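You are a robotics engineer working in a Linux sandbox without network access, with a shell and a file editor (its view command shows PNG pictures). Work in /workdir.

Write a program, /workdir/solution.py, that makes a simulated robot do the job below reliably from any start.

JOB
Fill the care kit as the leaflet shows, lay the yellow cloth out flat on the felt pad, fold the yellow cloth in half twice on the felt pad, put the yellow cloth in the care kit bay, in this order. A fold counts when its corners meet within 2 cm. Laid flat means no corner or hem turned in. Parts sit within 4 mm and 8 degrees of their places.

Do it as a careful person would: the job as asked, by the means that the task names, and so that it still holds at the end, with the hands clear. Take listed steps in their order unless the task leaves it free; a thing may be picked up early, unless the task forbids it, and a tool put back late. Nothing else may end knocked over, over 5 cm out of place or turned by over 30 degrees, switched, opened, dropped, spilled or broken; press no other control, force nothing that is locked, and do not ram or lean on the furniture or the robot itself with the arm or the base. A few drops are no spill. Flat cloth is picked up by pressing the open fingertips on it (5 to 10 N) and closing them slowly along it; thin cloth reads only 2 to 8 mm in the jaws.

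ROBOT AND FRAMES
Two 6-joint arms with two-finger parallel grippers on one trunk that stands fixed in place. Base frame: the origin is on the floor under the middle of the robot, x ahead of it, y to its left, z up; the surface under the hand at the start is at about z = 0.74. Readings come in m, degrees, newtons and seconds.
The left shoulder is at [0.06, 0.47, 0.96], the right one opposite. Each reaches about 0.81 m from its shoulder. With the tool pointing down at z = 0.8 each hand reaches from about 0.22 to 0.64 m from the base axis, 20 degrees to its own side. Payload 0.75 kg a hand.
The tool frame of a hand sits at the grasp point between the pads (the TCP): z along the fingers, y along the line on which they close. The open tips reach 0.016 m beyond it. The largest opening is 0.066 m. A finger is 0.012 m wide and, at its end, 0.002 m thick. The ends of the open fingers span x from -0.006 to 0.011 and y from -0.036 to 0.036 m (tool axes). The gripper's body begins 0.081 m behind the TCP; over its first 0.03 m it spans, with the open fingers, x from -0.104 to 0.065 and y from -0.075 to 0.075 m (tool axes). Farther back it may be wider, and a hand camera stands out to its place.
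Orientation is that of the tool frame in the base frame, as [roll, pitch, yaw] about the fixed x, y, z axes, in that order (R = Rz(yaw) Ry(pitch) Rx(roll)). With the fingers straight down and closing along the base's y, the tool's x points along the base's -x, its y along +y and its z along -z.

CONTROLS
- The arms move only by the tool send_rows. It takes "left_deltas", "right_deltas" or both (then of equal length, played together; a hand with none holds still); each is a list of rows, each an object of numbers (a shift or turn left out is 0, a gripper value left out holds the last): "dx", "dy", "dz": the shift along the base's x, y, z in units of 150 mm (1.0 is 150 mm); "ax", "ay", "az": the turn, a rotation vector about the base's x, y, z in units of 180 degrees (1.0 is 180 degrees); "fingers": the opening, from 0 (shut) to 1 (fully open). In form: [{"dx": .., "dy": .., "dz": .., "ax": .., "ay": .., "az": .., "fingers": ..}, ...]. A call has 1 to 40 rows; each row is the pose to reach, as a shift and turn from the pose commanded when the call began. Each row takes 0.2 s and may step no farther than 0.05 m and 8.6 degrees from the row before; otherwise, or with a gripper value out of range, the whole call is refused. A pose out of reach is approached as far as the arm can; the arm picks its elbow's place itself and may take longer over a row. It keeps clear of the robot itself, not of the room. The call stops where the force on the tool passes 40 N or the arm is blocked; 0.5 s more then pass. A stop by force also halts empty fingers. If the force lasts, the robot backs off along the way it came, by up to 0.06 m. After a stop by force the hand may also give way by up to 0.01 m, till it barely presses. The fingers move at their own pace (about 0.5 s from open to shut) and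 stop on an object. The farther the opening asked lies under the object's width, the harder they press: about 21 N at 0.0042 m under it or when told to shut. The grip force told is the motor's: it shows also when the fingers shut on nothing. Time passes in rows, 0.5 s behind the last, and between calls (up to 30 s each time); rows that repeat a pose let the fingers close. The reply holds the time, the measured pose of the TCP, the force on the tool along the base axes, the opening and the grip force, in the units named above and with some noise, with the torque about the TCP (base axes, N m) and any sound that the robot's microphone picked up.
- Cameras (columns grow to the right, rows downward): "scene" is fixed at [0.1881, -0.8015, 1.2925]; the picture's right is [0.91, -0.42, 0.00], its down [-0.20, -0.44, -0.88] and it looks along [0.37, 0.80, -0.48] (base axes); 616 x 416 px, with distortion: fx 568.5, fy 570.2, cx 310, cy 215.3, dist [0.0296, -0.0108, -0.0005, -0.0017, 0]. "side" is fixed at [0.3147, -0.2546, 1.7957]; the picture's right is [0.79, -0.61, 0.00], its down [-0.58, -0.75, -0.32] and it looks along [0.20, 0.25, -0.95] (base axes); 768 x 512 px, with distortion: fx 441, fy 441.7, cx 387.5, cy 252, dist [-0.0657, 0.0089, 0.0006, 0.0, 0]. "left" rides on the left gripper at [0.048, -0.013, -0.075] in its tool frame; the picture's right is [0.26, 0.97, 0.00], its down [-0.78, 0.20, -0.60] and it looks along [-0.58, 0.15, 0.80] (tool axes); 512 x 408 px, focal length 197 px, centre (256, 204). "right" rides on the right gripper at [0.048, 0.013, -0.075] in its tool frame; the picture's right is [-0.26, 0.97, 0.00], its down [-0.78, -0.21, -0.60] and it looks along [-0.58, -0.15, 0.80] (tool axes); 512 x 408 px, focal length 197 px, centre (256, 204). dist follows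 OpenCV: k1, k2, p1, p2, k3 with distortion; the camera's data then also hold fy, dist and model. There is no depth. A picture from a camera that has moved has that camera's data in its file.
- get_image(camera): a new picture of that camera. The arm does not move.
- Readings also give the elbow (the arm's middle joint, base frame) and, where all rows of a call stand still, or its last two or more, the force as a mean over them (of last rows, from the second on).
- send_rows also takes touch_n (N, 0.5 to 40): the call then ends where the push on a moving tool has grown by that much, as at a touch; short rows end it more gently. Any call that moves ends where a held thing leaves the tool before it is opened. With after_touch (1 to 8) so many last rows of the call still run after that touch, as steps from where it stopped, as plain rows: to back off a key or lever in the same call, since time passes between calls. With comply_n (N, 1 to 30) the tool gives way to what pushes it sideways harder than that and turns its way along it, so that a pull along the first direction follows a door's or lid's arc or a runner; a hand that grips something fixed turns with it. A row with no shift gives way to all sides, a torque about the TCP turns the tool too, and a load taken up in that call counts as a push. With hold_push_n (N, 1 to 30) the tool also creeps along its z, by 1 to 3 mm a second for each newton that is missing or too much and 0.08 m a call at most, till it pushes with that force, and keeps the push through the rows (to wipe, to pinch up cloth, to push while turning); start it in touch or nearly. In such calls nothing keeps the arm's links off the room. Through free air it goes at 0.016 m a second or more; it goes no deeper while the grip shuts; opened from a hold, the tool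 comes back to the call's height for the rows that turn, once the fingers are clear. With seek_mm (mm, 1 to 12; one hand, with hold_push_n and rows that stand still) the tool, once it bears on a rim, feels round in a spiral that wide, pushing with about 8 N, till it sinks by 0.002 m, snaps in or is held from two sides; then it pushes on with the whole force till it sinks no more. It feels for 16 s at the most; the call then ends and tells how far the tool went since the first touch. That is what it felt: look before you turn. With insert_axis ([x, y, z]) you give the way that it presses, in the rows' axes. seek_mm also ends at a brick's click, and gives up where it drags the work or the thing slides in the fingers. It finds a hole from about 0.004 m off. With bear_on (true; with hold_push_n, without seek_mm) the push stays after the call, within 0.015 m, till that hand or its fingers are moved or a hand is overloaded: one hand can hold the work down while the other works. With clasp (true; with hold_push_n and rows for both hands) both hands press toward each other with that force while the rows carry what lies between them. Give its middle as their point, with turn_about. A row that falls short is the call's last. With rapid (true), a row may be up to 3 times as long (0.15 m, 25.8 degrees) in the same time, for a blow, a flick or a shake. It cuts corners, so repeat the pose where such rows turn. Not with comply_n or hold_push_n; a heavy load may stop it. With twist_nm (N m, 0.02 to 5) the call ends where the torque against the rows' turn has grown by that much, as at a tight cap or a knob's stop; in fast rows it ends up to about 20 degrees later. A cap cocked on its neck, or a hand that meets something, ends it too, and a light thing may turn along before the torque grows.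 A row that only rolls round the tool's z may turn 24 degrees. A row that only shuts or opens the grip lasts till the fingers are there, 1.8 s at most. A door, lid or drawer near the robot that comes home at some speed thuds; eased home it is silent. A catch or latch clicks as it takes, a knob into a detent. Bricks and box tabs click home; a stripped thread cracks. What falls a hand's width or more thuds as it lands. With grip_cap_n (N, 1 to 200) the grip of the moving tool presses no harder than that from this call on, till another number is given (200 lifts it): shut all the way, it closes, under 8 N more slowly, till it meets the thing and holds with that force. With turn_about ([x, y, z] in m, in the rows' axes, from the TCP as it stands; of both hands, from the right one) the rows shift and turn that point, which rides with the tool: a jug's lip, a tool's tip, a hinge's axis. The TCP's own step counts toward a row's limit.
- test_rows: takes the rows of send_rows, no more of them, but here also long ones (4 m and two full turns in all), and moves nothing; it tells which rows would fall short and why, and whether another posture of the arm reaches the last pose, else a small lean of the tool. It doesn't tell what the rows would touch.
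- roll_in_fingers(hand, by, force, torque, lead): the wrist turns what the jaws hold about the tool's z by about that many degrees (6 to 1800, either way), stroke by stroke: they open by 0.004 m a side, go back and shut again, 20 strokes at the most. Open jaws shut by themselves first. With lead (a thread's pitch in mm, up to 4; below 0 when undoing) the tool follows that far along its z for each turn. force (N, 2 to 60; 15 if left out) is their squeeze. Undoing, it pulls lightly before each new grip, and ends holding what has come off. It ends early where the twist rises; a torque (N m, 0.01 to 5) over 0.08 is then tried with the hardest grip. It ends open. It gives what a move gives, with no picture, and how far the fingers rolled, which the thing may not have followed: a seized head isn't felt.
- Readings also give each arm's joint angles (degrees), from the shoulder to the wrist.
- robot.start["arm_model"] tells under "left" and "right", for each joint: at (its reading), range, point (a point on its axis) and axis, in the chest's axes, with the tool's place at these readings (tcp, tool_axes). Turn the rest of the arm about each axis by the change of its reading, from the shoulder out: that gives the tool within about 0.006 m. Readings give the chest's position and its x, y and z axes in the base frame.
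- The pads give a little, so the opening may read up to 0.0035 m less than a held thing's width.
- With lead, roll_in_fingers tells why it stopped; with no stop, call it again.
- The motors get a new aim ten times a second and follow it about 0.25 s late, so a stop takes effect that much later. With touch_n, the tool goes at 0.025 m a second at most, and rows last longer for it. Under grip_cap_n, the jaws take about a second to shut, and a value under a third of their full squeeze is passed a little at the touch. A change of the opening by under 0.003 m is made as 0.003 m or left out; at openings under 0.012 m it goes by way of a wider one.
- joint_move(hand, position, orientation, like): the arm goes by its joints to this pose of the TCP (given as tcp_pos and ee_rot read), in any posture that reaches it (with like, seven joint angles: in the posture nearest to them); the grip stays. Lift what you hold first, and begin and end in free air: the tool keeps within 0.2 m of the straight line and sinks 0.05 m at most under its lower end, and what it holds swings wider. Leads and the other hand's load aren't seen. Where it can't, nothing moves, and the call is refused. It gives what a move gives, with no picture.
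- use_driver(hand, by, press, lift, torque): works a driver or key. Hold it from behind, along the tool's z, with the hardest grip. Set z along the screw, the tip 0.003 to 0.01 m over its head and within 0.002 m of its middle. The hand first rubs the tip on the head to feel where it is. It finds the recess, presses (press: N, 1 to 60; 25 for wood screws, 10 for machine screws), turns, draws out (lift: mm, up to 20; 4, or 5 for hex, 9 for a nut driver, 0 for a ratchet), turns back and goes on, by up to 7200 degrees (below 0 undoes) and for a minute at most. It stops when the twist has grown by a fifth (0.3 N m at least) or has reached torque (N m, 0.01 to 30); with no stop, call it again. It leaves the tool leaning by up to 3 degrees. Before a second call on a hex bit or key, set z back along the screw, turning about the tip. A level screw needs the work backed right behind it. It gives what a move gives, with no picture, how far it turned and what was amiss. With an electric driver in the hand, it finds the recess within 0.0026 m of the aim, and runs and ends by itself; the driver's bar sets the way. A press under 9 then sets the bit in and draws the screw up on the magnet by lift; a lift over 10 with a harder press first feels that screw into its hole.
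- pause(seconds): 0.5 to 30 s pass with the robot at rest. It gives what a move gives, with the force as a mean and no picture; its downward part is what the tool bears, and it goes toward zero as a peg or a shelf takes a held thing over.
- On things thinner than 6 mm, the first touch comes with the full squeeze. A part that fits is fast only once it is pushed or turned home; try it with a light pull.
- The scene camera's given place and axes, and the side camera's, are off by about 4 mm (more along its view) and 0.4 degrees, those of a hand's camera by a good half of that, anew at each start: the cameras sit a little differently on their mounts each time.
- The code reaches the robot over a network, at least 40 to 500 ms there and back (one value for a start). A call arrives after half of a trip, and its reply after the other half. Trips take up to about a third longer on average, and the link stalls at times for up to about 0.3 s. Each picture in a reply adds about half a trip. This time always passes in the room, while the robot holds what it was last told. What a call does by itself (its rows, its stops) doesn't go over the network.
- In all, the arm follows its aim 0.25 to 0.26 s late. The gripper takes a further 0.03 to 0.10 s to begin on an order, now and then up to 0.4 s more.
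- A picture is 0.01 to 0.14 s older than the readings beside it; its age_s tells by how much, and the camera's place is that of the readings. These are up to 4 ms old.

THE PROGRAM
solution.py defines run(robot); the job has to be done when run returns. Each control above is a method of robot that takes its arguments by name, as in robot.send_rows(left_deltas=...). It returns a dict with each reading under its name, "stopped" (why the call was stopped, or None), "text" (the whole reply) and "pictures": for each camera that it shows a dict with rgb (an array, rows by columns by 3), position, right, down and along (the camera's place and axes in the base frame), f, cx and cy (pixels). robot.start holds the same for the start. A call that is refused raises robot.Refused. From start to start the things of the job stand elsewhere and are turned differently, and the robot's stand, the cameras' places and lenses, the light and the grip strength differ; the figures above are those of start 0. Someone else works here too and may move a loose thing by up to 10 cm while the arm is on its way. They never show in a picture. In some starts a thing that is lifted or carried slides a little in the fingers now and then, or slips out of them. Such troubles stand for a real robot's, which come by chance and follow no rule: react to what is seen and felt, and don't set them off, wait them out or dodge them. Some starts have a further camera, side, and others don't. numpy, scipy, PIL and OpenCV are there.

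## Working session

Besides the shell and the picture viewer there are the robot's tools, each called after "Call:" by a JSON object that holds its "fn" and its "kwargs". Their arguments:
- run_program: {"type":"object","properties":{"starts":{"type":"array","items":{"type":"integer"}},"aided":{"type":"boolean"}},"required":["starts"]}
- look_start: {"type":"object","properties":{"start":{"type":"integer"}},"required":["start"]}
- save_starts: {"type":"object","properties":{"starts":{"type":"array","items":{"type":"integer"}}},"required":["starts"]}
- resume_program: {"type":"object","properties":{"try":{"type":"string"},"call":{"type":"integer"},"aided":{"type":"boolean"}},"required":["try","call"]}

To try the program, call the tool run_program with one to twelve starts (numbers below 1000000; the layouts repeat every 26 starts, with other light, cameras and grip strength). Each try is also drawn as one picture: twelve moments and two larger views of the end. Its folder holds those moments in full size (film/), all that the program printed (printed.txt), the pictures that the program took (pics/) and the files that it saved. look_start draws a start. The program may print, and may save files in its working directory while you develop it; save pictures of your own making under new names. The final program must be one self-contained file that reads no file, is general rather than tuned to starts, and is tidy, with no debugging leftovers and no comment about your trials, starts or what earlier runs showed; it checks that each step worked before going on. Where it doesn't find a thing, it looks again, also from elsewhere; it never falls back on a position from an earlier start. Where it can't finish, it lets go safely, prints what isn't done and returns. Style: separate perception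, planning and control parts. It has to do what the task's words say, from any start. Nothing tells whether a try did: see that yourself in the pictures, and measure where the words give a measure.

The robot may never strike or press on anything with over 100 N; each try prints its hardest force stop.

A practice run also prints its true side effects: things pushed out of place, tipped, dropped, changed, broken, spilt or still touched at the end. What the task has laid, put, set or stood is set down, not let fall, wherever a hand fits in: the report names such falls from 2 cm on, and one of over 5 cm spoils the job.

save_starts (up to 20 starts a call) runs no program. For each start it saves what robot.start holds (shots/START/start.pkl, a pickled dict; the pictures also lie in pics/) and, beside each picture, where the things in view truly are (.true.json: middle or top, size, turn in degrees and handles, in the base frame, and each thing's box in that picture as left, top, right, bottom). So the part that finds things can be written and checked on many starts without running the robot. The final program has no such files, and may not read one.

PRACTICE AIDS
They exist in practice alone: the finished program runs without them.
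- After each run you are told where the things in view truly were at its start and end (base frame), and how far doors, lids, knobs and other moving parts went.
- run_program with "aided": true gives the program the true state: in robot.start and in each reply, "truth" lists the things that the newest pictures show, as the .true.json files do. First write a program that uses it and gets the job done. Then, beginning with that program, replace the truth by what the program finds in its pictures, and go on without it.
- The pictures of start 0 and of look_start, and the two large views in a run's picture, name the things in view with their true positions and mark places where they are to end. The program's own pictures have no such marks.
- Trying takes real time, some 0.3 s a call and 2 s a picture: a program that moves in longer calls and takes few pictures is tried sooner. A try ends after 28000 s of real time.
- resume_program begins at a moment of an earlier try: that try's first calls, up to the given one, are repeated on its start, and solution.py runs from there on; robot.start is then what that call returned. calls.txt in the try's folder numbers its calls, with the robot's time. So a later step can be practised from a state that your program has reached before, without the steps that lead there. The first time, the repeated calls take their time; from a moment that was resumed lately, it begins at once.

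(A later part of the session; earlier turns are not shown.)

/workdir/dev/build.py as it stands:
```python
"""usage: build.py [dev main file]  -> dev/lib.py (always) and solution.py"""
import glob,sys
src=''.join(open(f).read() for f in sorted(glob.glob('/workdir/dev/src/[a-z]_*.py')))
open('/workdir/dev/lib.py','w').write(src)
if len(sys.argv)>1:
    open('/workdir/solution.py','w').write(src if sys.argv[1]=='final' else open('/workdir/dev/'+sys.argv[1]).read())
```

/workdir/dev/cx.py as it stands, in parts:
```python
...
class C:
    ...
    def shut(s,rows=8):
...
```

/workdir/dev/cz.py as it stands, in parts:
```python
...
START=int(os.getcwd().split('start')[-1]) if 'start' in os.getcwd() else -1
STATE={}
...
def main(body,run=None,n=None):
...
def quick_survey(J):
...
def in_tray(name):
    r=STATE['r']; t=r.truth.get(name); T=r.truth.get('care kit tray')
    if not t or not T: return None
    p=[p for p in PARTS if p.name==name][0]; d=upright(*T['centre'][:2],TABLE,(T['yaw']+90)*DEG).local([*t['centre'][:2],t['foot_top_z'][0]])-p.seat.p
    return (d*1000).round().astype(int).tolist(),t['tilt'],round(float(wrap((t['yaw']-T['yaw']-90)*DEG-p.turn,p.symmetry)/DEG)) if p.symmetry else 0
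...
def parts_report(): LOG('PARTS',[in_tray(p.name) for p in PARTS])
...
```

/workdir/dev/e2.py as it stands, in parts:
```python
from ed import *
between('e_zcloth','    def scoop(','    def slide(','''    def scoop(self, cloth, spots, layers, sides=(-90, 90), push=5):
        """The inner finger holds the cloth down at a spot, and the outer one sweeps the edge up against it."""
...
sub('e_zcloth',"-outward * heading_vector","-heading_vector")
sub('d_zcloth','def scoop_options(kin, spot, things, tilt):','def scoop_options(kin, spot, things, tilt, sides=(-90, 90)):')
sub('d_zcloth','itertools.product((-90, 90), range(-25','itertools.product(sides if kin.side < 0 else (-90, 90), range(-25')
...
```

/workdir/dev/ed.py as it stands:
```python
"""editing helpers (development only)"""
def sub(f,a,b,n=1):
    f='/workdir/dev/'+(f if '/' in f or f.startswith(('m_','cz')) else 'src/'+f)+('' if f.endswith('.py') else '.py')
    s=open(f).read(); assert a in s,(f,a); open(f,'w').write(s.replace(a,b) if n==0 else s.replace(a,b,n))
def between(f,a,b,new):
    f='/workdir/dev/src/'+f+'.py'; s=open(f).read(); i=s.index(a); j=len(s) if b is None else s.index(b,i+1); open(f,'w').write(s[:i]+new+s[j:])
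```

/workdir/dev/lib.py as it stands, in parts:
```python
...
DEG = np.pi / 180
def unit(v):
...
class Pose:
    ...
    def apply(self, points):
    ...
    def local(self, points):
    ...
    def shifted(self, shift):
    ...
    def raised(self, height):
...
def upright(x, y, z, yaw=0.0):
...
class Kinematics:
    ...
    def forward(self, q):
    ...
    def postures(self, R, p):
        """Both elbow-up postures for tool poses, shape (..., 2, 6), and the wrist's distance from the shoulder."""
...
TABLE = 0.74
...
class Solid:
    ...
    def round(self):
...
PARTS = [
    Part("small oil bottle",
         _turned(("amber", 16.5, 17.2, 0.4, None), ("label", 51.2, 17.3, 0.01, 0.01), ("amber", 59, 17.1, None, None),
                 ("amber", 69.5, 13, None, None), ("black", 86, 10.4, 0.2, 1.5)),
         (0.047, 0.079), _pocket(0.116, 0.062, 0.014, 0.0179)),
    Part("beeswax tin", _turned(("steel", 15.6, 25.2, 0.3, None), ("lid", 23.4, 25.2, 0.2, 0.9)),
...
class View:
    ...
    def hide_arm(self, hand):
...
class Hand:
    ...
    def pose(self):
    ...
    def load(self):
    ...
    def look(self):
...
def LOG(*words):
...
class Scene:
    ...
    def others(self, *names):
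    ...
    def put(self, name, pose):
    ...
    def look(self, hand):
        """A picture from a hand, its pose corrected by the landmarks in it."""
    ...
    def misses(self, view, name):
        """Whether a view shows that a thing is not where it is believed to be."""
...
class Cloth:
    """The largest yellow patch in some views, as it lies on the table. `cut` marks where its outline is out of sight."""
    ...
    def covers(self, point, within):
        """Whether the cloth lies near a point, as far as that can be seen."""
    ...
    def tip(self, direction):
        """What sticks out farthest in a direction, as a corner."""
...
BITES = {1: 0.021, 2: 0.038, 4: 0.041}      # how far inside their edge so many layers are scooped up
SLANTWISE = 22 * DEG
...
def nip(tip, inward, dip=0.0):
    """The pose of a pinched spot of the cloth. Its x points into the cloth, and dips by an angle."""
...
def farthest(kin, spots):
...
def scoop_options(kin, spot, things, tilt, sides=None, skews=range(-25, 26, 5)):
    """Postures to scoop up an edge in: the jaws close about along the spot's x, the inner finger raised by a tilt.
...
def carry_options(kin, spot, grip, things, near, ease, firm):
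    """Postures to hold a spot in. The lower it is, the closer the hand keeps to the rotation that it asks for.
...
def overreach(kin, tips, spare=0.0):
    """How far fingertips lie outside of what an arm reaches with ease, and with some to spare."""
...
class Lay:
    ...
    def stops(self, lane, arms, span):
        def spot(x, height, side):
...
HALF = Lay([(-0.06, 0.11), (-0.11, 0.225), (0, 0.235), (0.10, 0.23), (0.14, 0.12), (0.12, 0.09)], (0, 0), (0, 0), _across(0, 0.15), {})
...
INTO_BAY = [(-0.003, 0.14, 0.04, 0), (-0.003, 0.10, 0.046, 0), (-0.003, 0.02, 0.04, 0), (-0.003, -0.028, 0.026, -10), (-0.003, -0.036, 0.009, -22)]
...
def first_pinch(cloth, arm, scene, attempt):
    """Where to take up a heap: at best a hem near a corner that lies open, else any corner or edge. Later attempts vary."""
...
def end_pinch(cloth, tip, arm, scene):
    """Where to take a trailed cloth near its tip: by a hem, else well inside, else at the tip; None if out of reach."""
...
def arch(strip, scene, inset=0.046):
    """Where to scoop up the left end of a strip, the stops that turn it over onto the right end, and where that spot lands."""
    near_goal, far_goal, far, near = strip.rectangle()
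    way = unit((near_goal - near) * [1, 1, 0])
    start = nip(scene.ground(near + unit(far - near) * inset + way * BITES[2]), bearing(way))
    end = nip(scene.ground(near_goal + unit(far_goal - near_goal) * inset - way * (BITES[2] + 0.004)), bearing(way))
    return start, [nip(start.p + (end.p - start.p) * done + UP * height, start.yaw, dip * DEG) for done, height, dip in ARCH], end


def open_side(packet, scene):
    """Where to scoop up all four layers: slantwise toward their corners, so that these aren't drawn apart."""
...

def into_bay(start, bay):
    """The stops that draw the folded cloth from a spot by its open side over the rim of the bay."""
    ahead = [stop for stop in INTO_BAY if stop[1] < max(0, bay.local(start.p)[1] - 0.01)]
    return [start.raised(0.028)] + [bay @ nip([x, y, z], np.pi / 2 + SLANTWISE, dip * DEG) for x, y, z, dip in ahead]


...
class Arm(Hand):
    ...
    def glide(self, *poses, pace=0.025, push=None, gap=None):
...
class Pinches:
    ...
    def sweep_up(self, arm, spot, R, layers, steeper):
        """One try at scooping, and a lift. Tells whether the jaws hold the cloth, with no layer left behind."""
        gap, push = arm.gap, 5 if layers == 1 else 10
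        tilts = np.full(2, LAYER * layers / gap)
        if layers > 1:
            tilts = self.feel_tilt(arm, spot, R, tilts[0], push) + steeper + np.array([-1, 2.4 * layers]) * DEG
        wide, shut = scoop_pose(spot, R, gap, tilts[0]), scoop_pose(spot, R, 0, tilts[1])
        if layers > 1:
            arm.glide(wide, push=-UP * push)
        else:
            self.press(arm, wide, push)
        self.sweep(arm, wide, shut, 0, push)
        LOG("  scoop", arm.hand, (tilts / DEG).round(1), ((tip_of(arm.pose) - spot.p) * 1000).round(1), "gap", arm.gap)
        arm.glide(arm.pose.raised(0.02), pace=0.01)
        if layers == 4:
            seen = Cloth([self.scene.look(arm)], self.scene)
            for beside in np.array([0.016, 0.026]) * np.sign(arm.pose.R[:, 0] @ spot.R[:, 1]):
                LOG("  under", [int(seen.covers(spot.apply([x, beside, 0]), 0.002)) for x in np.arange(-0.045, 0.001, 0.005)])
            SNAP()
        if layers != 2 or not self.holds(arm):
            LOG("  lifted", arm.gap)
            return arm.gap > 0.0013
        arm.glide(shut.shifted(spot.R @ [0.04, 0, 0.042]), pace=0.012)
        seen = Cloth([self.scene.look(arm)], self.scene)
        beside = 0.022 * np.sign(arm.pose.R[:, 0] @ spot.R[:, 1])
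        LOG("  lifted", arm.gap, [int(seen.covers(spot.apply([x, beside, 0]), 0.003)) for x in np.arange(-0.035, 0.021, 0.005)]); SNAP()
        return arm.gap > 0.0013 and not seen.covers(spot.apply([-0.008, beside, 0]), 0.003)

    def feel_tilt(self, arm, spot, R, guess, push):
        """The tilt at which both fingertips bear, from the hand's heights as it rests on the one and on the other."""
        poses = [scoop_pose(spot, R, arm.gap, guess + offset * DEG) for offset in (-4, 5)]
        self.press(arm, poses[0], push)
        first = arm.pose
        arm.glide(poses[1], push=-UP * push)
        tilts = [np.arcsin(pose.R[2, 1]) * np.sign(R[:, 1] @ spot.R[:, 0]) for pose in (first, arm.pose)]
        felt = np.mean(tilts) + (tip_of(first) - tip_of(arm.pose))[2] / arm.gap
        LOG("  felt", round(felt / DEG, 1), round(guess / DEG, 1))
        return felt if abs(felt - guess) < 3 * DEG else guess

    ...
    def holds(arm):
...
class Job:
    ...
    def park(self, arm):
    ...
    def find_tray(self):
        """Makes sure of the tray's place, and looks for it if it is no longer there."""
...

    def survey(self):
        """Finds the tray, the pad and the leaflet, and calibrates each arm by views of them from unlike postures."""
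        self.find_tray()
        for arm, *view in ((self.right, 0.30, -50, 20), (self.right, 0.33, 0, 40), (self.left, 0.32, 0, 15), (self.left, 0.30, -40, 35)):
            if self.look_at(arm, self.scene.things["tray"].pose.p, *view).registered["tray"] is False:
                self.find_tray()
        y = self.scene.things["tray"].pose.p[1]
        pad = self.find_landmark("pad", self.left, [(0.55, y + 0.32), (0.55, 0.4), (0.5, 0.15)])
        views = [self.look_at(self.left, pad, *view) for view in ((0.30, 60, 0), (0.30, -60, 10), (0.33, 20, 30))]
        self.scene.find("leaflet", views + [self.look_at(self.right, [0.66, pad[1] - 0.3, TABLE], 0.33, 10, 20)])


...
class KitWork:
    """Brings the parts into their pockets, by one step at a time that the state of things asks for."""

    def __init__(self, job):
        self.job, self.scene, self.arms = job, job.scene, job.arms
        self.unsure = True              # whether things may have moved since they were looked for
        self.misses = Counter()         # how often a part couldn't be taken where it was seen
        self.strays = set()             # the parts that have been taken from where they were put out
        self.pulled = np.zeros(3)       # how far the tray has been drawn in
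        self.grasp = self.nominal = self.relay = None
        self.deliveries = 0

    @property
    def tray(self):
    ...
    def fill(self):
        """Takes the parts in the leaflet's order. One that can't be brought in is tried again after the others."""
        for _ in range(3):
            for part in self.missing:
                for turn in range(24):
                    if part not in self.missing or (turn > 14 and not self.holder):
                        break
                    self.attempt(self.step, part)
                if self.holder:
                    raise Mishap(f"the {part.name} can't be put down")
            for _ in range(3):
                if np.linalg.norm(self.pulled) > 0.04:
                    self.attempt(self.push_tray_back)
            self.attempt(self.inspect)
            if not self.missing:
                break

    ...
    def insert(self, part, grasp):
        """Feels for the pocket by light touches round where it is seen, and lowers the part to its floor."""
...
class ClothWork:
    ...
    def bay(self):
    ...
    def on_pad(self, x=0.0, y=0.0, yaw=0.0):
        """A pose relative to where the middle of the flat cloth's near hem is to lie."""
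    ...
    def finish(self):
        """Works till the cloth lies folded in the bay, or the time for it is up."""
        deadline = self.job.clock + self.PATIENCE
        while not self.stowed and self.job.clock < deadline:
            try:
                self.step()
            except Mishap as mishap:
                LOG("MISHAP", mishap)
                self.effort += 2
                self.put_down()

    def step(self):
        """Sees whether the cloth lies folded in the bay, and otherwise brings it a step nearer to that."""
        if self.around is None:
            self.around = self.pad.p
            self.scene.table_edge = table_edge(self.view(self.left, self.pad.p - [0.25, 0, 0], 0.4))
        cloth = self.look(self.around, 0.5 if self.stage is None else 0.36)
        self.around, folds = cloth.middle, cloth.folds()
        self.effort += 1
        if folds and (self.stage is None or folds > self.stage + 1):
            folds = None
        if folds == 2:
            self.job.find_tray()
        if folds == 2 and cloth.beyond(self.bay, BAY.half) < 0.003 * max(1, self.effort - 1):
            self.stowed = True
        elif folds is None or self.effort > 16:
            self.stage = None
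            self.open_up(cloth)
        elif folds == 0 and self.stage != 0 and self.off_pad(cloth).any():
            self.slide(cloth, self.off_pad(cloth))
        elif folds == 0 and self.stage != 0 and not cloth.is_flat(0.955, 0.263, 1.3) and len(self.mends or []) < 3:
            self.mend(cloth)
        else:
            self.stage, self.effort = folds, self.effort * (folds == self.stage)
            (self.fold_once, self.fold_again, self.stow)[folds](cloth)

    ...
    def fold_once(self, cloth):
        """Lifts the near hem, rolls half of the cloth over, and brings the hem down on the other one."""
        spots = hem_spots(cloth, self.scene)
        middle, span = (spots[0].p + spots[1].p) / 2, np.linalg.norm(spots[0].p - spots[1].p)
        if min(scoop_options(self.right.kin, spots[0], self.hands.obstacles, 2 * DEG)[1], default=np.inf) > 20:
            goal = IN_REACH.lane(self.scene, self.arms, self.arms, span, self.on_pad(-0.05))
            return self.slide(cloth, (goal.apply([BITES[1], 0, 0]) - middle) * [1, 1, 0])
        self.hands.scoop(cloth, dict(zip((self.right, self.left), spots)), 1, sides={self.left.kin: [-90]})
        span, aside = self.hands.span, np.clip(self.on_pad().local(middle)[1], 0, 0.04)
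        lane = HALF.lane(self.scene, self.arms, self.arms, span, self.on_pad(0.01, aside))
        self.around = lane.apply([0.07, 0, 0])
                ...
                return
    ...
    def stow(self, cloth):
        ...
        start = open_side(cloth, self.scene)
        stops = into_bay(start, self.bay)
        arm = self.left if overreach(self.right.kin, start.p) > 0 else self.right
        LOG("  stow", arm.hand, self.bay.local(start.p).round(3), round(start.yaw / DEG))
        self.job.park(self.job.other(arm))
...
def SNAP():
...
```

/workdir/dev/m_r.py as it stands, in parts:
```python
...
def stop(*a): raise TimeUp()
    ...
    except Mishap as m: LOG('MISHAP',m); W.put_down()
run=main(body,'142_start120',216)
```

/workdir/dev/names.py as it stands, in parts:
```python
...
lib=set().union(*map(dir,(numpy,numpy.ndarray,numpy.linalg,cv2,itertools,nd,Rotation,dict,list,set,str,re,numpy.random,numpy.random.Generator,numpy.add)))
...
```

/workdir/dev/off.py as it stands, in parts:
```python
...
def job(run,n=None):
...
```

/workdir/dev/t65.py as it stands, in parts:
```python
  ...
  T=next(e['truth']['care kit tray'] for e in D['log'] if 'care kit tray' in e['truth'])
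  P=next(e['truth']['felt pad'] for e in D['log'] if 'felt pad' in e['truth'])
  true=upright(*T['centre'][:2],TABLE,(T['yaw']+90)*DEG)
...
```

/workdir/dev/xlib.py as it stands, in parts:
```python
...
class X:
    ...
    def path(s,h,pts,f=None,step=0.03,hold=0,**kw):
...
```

View /workdir/view/a.png

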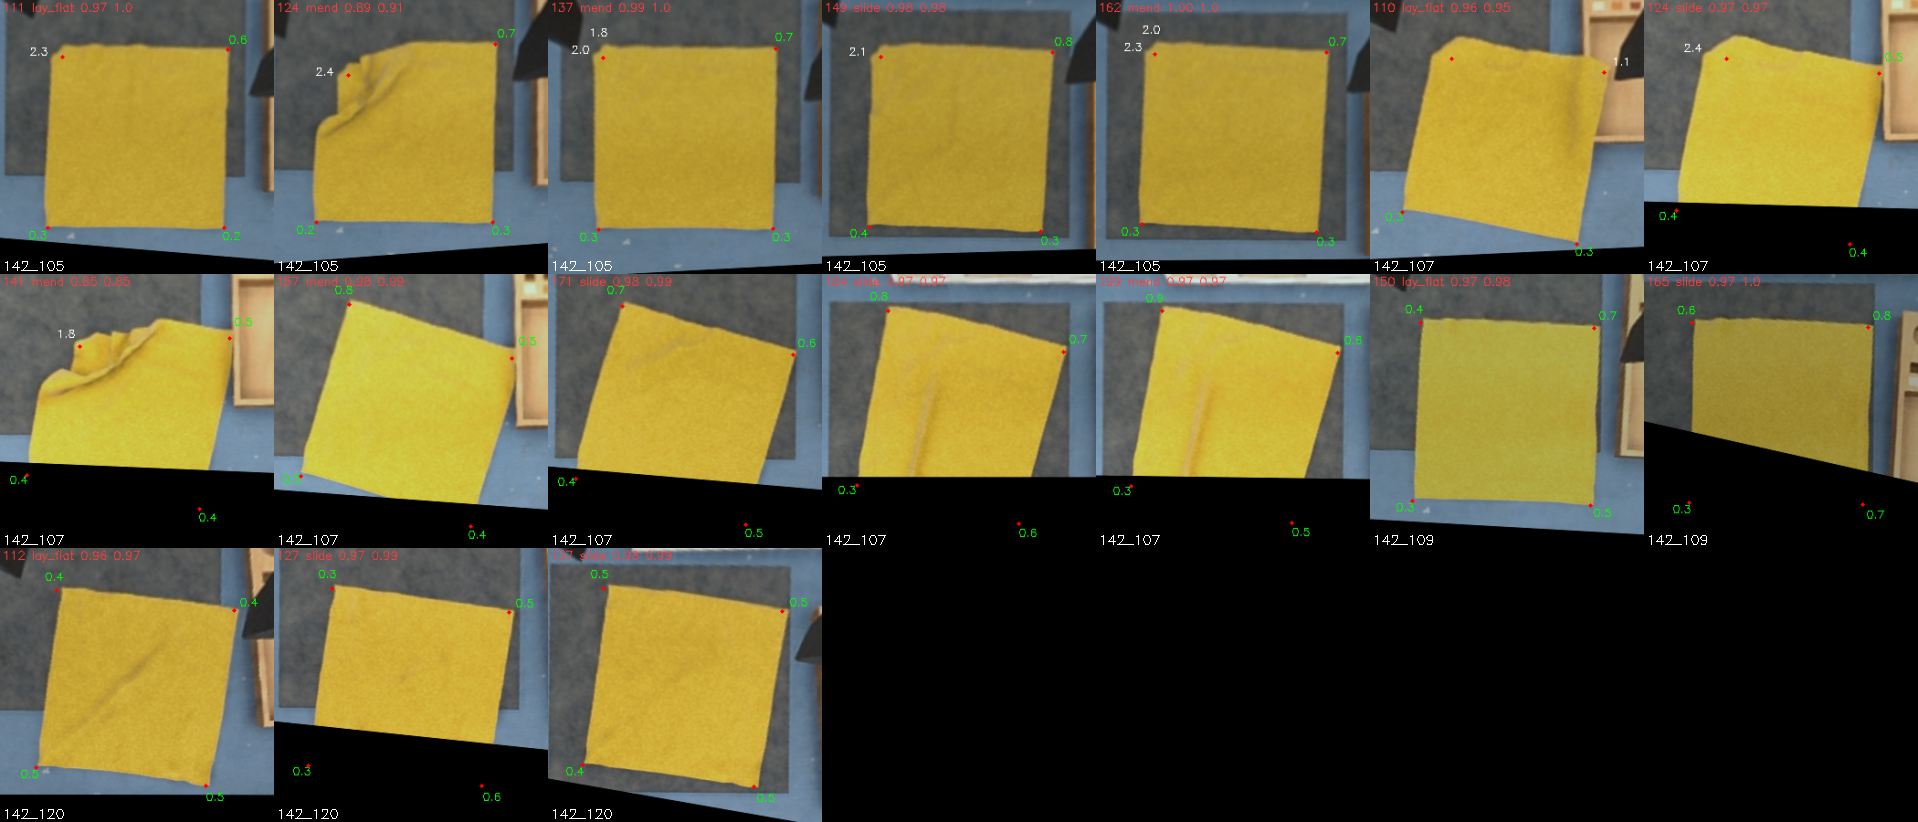

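```bash
cd /workdir/dev; cat > e.py <<'EOF'
from ed import *
between('e_zcloth','        if layers == 4:\n','    def feel_tilt','''        if layers == 1 or not self.holds(arm):
            return arm.gap > 0.0013
        if layers == 2:
            arm.glide(shut.shifted(spot.R @ [0.04, 0, 0.042]), pace=0.012)
        seen = Cloth([self.scene.look(arm)], self.scene)
        behind, beside = (-0.008, 0.022) if layers == 2 else (-0.027, 0.016)
        beside *= np.sign(arm.pose.R[:, 0] @ spot.R[:, 1])
        LOG("  lifted", arm.gap, [int(seen.covers(spot.apply([x, beside, 0]), 0.003)) for x in np.arange(-0.04, 0.011, 0.005)]); SNAP()
        return arm.gap > 0.0013 and not seen.covers(spot.apply([behind, beside, 0]), 0.003)

''')
sub('d_zcloth','unit(far_goal - near_goal) * inset - way * (BITES[2] + 0.004))','unit(far_goal - near_goal) * (inset + 0.004) - way * (BITES[2] + 0.001))')
sub('g_cloth','< 0.003 * max(1, self.effort - 1):','< 0.005 * self.effort:')
sub('f_job','''    def survey(self):
        """Finds the tray, the pad and the leaflet, and calibrates each arm by views of them from unlike postures."""
        self.find_tray()''','''    def survey(self):
        for _ in range(2):
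            with suppress(Mishap):
                return self.find_fixtures()
        self.find_fixtures()

    def find_fixtures(self):
        """Finds the tray, the pad and the leaflet, and calibrates each arm by views of them from unlike postures."""
        self.find_tray()''')
sub('f_job','''        for _ in range(3):
            for part in self.missing:
                for turn in range(24):
                    if part not in self.missing or (turn > 14 and not self.holder):
                        break''','''        deadline = self.job.clock + self.PATIENCE
        for _ in range(3):
            for part in self.missing:
                for turn in range(24):
                    if part not in self.missing or ((turn > 14 or self.job.clock > deadline) and not self.holder):
                        break''')
sub('f_job','''that the state of things asks for."""

    def __init__''','''that the state of things asks for."""

    PATIENCE = 1200     # seconds

    def __init__''')
EOF
PYTHONPATH=. python e.py; cat > m_all.py <<'EOF'
import sys; sys.path.insert(0,'/workdir/dev')
import cz,lib
from cz import *
STATE['real']=1700; STATE['grace']=450
FULL=(130,131,132,133,135,136,138,140)
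lib.SLANTWISE=(22 if START%2 else 32)*DEG
def body(J,W,r):
    K=J.K=KitWork(J); full=START in FULL
    J.survey() if full else quick_survey(J)
    LOG('survey done',r.last['clock'],r.n)
    try:
        if full: K.fill(); cz.parts_report(); LOG('FILLED',J.clock,[p.name for p in K.missing])
        W.finish()
        if full: K.fill()
        for a in J.arms: J.park(a)
    finally:
        print('missing',full and [p.name for p in K.missing],'stage',W.stage,W.stowed); r.get_image(camera='scene'); cz.parts_report()
run=main(body)
EOF
cd ..; python dev/build.py m_all.py; cd dev; python names.py lib.py; python -m pyflakes lib.py 2>/dev/null | head; cat src/e_control.py | sed -n 1,178p
```

```text
unused: ['__matmul__']
unknown attrs: ['Refused', 'get_image', 'start']


# ======================================================================================
# Control: one arm, moved to true poses in spite of its soft joints and their friction
# ======================================================================================

STIRRED = "left the tool"      # a stop that also comes where cloth only shifts in the fingers


class Mishap(Exception):
    """A step did not work out."""


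class Interrupted(Mishap):
    """The robot refused a motion, or ended it early."""


class Link:
    """The robot's controls, with its newest readings and, as far as they are known, the commanded poses by hand."""

    def __init__(self, robot):
        self.robot, self.readings, self.aims = robot, robot.start, {}

    def call(self, control, **arguments):
        try:
            self.readings = getattr(self.robot, control)(**arguments)
        except self.robot.Refused as refusal:
            return f"refused: {refusal}"
        if self.readings["stopped"]:
            LOG("  STOPPED", self.readings["stopped"][:70])
            self.aims.clear()
        return self.readings["stopped"]

    def picture(self, camera):
        return self.robot.get_image(camera=camera)["pictures"][camera]


class Arm(Hand):
    """Moves a hand. The commanded pose leads the true one by sag and friction."""

    SAG = np.array([0, 0.175, 0.155, 1.1, 0.6, 0]) * DEG              # per N m of the links' weight
    GIVE = np.array([0.175, 0.175, 0.155, 1.1, 0.6, 1.1]) * DEG       # per N m of load
    FRICTION = np.array([0.15, 0.11, 0.36, 0.17, 0.18, 0.13]) * DEG
    LOADED_FRICTION = np.array([0, 0.11, 0, 0, 0, 0]) * DEG           # per N m of the links' weight
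    NEGLIGIBLE = np.array([0.04, 0.05, 0.06, 0.15, 0.15, 0.2]) * DEG

    @property
    def aim(self):
        return self.link.aims.get(self.hand) or self.kin.forward(self.lead(self.posture, 0))

    @property
    def lost(self):
        """Whether the part that it held has slipped out."""
        return self.held is not None and self.gap < 0.004

    def posture_for(self, pose, near):
        posture = self.kin.inverse(pose, near, reach=0.604, margin=DEG)
        if posture is None:
            raise Interrupted("a pose is out of reach")
        return posture

    def lead(self, posture, way, push=None):
        """The command under which the joints come to rest at a posture, pushing with a force at the tips."""
        torque = -self.kin.gravity_torque(posture)
        friction = self.FRICTION + self.LOADED_FRICTION * np.abs(torque)
        aim = posture - self.offsets + self.SAG * torque + way * friction
        if push is not None:
            aim = aim + self.GIVE * (self.kin.jacobian(posture)[3:].T @ push)
        return aim

    def swing(self, posture, again=False):
        """Goes by the joints to a posture, through free air. In a stretched arm, friction alone may read as a force."""
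        stretched = min(self.posture[2], posture[2]) < 50 * DEG
        aim = self.lead(posture, np.sign(posture - self.posture))
        pose = self.kin.forward(aim)
        stopped = self.link.call(
            "joint_move", hand=self.hand, position=pose.p.tolist(), like=np.insert(aim / DEG, 2, 0).tolist(),
            orientation=Rotation.from_matrix(pose.R).as_euler("xyz", degrees=True).tolist())
        if not stopped:
            self.link.aims[self.hand] = pose
        elif stretched and "force" in stopped and not again:
            self.swing(posture, again=True)
        elif stopped.startswith("refused") or (STIRRED in stopped and not self.lost):
            LOG("  by rows", stopped[:60], (self.posture / DEG).round(), (posture / DEG).round())
            self.follow(np.linspace(self.posture, posture, int(np.abs(posture - self.posture).max() / (5 * DEG)) + 2)[1:])
        else:
            raise Interrupted(stopped)

    def _send(self, aims, gaps=None):
        perform({self: aims}, gaps)

    def script(self, postures, push=None):
        """The commands that pass through postures. Each moving joint is led by its friction, and eased at the end."""
        aims, resting = [], self.posture
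        for posture in postures:
            moving = np.abs(posture - resting) > self.NEGLIGIBLE
            aims.append(self.lead(posture, np.sign(posture - resting) * moving, push))
            resting = np.where(moving, posture, resting)
        return aims + [aims[-1]] + ([self.lead(resting, 0)] if push is None else [])

    def follow(self, postures, push=None, gap=None):
        aims = self.script(postures, push)
        self._send(aims, [gap] * len(aims))

    def line(self, poses, pace):
        """The postures along straight lines through poses, at most `pace` apart."""
        near = self.posture
        postures, start = [], self.kin.forward(near)
        for end in poses:
            step = start.step_to(end)
            count = int(max(np.linalg.norm(step[3:]) / pace, np.linalg.norm(step[:3]) / (6 * DEG))) + 1
            for share in np.arange(1, count + 1) / count:
                near = self.posture_for(start.nudged(step * share), near)
                postures.append(near)
            start = end
        return postures

    def glide(self, *poses, pace=0.025, push=None, gap=None):
        self.follow(self.line(poses, pace), push, gap)

    def rise(self):
        """Straight up, slowly at first, till the hand can travel."""
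        with suppress(Interrupted):
            self.glide(self.pose.raised(0.02), pace=0.007)
        self.glide(aloft(self, self.pose))

    def settle(self, pose, point, tolerance=0.0006, tries=3):
        """Edges up on a pose, by the three big joints, till a point of the tool is where that pose puts it."""
        for _ in range(tries):
            now = self.pose.apply(point)
            miss = pose.apply(point) - now
            if np.hypot(*miss[:2]) < tolerance and abs(miss[2]) < 2.5 * tolerance:
                break
            axes, points, _, _ = self.kin.chain(self.posture)
            levers = np.vstack([np.cross(axes, now - points)[:3].T, 0.02 * np.eye(3)])
            change = np.linalg.lstsq(levers, np.r_[miss, 0, 0, 0], rcond=None)[0]
            self.follow([self.posture + np.r_[change, 0, 0, 0]])

    def grip(self, gap):
        """Eases the arm, and sets the opening unless that is None."""
        self._send([self.lead(self.posture, 0)] * 2, [None, gap])


def perform(scripts, gaps=None):
    """Sends each arm its commanded postures as rows, in step. It goes on where a thing has stirred in the fingers."""
    arms, stirs = list(scripts), 0
    link = arms[0].link
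    rows = [([arm.kin.forward(posture) for arm, posture in zip(arms, postures)], gap)
            for postures, gap in zip(zip(*scripts.values()), gaps or itertools.repeat(None))]
    while rows:
        origins = [arm.aim for arm in arms]
        rows = list(in_short_steps(origins, rows))
        batch = rows[:40]
        stopped = link.call("send_rows", **{arm.hand + "_deltas": [as_row(origins[i].step_to(aims[i]), gap) for aims, gap in batch]
                                            for i, arm in enumerate(arms)})
        if not stopped:
            link.aims.update(zip([arm.hand for arm in arms], batch[-1][0]))
            rows = rows[len(batch):]
        elif STIRRED in stopped and stirs < 8 and not any(arm.lost for arm in arms):
            row = re.search(r"row (\d+)", stopped)
            rows, stirs = rows[min(int(row[1]) if row else len(batch), len(rows) - 1):], stirs + 1
        else:
            raise Interrupted(stopped)


def in_short_steps(last, rows):
    """Rows of poses and an opening, with more put in where a step is too long."""
    for aims, gap in rows:
        steps = np.array([a.step_to(b) for a, b in zip(last, aims)])
        count = int((np.linalg.norm(steps.reshape(-1, 2, 3), axis=2) / [7.5 * DEG, 0.044]).max()) + 1
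        for done in range(1, count + 1):
            yield [aim.nudged(step * done / count) for aim, step in zip(last, steps)], gap
        last = aims


def as_row(step, gap):
    row = dict(zip(["ax", "ay", "az", "dx", "dy", "dz"], (step / np.repeat([np.pi, 0.15], 3)).tolist()))
    return row if gap is None else row | {"fingers": float(np.clip(gap / OPENING, 0, 1))}
```

```bash
cd /workdir/dev; sed -n 1,25p t40b.py; cat > t.py <<'EOF'
import pickle,sys,json,numpy as np
from off import *
import lib; lib.LOG=lambda *a:None
J,L=job('142_start120',216); W=J.W; S=J.scene
for n in range(26):
    T={}
    import glob
    for f in glob.glob(f'/workdir/shots/{n}/pics/*.true.json'):
        d=json.load(open(f)); d=d if isinstance(d,list) else d.get('things',d)
        for t in d: T[t['name']]=t
    tr=T['care kit tray']; pd=T['felt pad']; pc=pd.get('top') or pd.get('centre') or [v for k,v in pd.items() if isinstance(v,list) and len(v)==3][0]
    S.things={}; S.put('tray',upright(*tr['centre'][:2],TABLE,(tr['yaw']+90)*DEG)); S.put('pad',upright(*pc[:2],TABLE,(pd['yaw']+90)*DEG))
    for p in PARTS: S.put(p.name,S.things['tray'].pose@p.seat)
    lane=HALF.lane(S,J.arms,J.arms,.22,W.on_pad(.01,.01))
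    near=lane.apply([0,-.14,0]); far=lane.apply([.141,-.14,0])
    class P: rectangle=lambda s:[near,far]
    out=[]
    for sl in (22,32):
      lib.SLANTWISE=sl*DEG
      start=open_side(P(),S); stops=into_bay(start,W.bay)
      for arm in (J.right,J.left):
        strokes=(start,start.shifted(-start.R[:,0]*.02)); end=farthest(arm.kin,strokes)
        q,c=scoop_options(arm.kin,end,S.others('pad'),8*DEG)
        if not len(c): out.append('--'); continue
        q=q[np.argmin(c)]; grip=start.R.T@arm.kin.forward(q).R; cs=[]
        for st in stops:
            qq,cc=carry_options(arm.kin,st,grip,S.others('pad'),q,1,3)
            cs.append(cc.min() if len(cc) else np.inf)
            if len(cc): q=qq[np.argmin(cc)]
        out.append(f'{c.min():.0f}/{max(cs):.0f}')
    print(n,round(pc[1],3),W.on_pad().local(lane.p)[:2].round(2),W.bay.p[:2].round(3),f'{overreach(J.right.kin,start.p,.1)-.1:.3f} {overreach(J.left.kin,stops[-1].p,.1)-.1:.3f}',out)
EOF
PYTHONPATH=.:$PYTHONPATH python t.py
```

```text
from t40 import *
A.held=None
for s in map(int,sys.argv[1:]):
    th,tray=world(s); t0=time.time()
    sh=plan_tray_shift(arms,PARTS,tray,[t for n,t in th.items() if n!='tray']); msg=f'{s:2d} {sh.round(3)[:2]} {time.time()-t0:.1f}s '
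    tray=tray.shifted(sh); th['tray']=Thing(TRAY,tray)
    for p in PARTS:
        goal=tray@p.seat; msg+='| '
        for k in range(3):
            things=[t for n,t in th.items() if n!=p.name]; r=plan_carry(arms,p,th[p.name].pose,goal,things)
            if r is None: msg+='NONE '; break
            a,relay=r; b=plan_place(a,p,[relay or goal],things,PICK_SPARE if relay else PLACE_SPARE); msg+=f'{a.arm.hand[0]}{a.hold[2]:.0f}:{a.cost:.0f}+{b.cost:.0f} '
            a.arm.held=Thing(p.shape,a.tool.inverse()@th[p.name].pose)
            for g in (a,b):
                q=a.arm.kin.inverse(aloft(a.arm,g.tool),g.posture,reach=.604,margin=DEG)
                if q is None or np.abs(q-g.posture).max()>60*DEG: msg+=f'!{q if q is None else (q/DEG).round()[3:]}'
            a.arm.held=None
            th[p.name]=Thing(p.shape,relay or goal)
            if relay is None: break
        th[p.name]=Thing(p.shape,goal)
    print(msg,round(time.time()-t0,1),flush=True)
0 0.215 [0.01 0.01] [ 0.447 -0.107] -0.000 0.011 ['3/5', '0/40', '2/4', '1/50']
1 0.165 [0.01 0.01] [ 0.453 -0.142] -0.040 0.045 ['1/2', '4/inf', '1/2', '10/inf']
2 0.265 [0.01 0.  ] [ 0.439 -0.07 ] 0.033 -0.022 ['--', '0/25', '--', '0/25']
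3 0.365 [-0.01 -0.11] [0.521 0.035] 0.023 -0.053 ['--', '0/17', '10/3', '0/17']
4 0.265 [0.01 0.  ] [ 0.425 -0.077] 0.033 -0.024 ['--', '0/25', '--', '0/25']
5 0.215 [0.01 0.01] [ 0.464 -0.092] -0.000 0.008 ['4/6', '0/40', '3/3', '1/37']
6 0.165 [0.01 0.01] [ 0.491 -0.154] -0.040 0.076 ['1/2', '4/inf', '1/1', '10/inf']
7 0.165 [0.01 0.01] [ 0.457 -0.161] -0.040 0.065 ['1/2', '4/inf', '1/2', '10/inf']
8 0.265 [0.01 0.  ] [ 0.447 -0.07 ] 0.033 -0.018 ['--', '0/26', '--', '0/26']
9 0.365 [-0.04 -0.12] [0.438 0.056] 0.016 -0.100 ['--', '0/6', '--', '0/7']
10 0.265 [0.01 0.  ] [ 0.428 -0.044] 0.033 -0.051 ['--', '0/17', '--', '0/18']
11 0.215 [0.01 0.01] [ 0.453 -0.126] -0.000 0.032 ['3/6', '0/inf', '2/3', '1/inf']
12 0.215 [0.01 0.01] [ 0.503 -0.105] -0.000 0.041 ['3/5', '0/inf', '2/3', '1/inf']
13 0.215 [0.   0.01] [ 0.508 -0.121] 0.024 0.058 ['--', '2/inf', '5/5', '4/inf']
14 0.265 [0.01 0.  ] [ 0.435 -0.038] 0.033 -0.051 ['--', '0/17', '--', '0/18']
15 0.165 [0.01 0.01] [ 0.452 -0.171] -0.040 0.072 ['1/2', '4/inf', '1/2', '10/inf']
16 0.265 [0.01 0.  ] [ 0.461 -0.066] 0.033 -0.012 ['--', '0/29', '--', '0/29']
17 0.165 [0.01 0.01] [ 0.474 -0.151] -0.040 0.062 ['1/2', '4/inf', '1/2', '10/inf']Traceback (most recent call last):
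  File "/workdir/dev/t.py", line 11, in <module>
    tr=T['care kit tray']; pd=T['felt pad']; pc=pd.get('top') or pd.get('centre') or [v for k,v in pd.items() if isinstance(v,list) and len(v)==3][0]
                              ~^^^^^^^^^^^^
KeyError: 'felt pad'
```

```bash
cd /workdir/dev; cat > e.py <<'EOF'
from ed import *
between('d_zcloth','def into_bay(',None,'''def into_bay(start, bay, kin):
    """The stops that draw the folded cloth from a spot by its open side over the rim of the bay, as far as an arm reaches."""
    ahead = [stop for stop in INTO_BAY if stop[1] < max(0, bay.local(start.p)[1] - 0.01)]
    short = 1.2 * overreach(kin, bay.apply(ahead[-1][:3]))
    stops = [nip([x, max(y, ahead[-1][1] + short), z], np.pi / 2 + SLANTWISE, dip * DEG) for x, y, z, dip in ahead]
    return [start.raised(0.028)] + [bay @ stop for stop in stops]
''')
sub('g_cloth','''        stops = into_bay(start, self.bay)
        arm = self.left if overreach(self.right.kin, start.p) > 0 else self.right
''','''        cost = min(scoop_options(self.right.kin, start, self.hands.obstacles, 8 * DEG)[1], default=np.inf)
        arm = self.right if cost < max(16 - 4 * self.effort, 3) else self.left
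        stops = into_bay(start, self.bay, arm.kin)
''')
sub('g_cloth','local(middle)[1], 0, 0.04)','local(middle)[1], 0, 0.025)')
EOF
PYTHONPATH=. python e.py; cat > m_all.py <<'EOF'
import sys; sys.path.insert(0,'/workdir/dev')
import cz,lib
from cz import *
STATE['real']=1650; STATE['grace']=450
FULL=(130,131,132,133,135,136,138,141)
lib.SLANTWISE=(24 if START%2 else 32)*DEG
def body(J,W,r):
    K=J.K=KitWork(J); full=START in FULL
    J.survey() if full else quick_survey(J)
    LOG('survey done',r.last['clock'],r.n)
    try:
        if full: K.fill(); cz.parts_report(); LOG('FILLED',J.clock,[p.name for p in K.missing])
        W.finish()
        if full: K.fill()
        for a in J.arms: J.park(a)
    finally:
        print('missing',full and [p.name for p in K.missing],'stage',W.stage,W.stowed); r.get_image(camera='scene'); cz.parts_report()
run=main(body)
EOF
cd ..; python dev/build.py m_all.py; cd dev; python names.py lib.py; cat > t.py <<'EOF'
from off import *
import lib; lib.LOG=print
J,L=job('142_start120',50); W=J.W
e=[e for e in L if e['tag']=='take_lowest'][-1]
J.link.readings=e['read']; J.link.picture=lambda c:e['pic']; v=J.scene.look(J.right); v.hide_arm(J.left)
c=Cloth([v],J.scene); tip=c.tip(np.array([-.14,-1,0])); h=end_pinch(c,tip,J.right,J.scene); print(tip.point,tip.flaw,tip.lengths,h)
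print(first_pinch(c,J.left,J.scene,1))
K=KitWork(J); print(K.misses['a']%3)
print([s.p.round(3) for s in into_bay(nip([.47,.12,.743],2),W.bay,J.left.kin)])
EOF
PYTHONPATH=.:$PYTHONPATH python t.py
```

```text
unused: ['__matmul__']
unknown attrs: ['Refused', 'get_image', 'start']
   reg right pad r0 sup 0.43 n 29 chi 0.9
[0.3612511 0.0365557 0.74     ] 0.3555434540466507 [0.072 0.097] Corner(point=array([0.33774341, 0.09175886, 0.74      ]), edges=array([[ 9.20052637e-01,  3.91794775e-01, -1.73376985e-28],
       [ 9.20052637e-01,  3.91794775e-01, -1.73376985e-28]]), lengths=array([0., 0.]), angle=3.141592653589793, flaw=np.float64(0.3555434540466507))
Corner(point=array([0.33774341, 0.09175886, 0.74      ]), edges=array([[ 9.20052637e-01,  3.91794775e-01, -1.73376985e-28],
       [ 9.20052637e-01,  3.91794775e-01, -1.73376985e-28]]), lengths=array([0., 0.]), angle=3.141592653589793, flaw=np.float64(0.3555434540466507))
0
[array([0.47 , 0.12 , 0.771]), array([0.446, 0.067, 0.786]), array([0.449, 0.027, 0.792]), array([ 0.455, -0.052,  0.786]), array([ 0.459, -0.1  ,  0.772]), array([ 0.459, -0.108,  0.755])]
```

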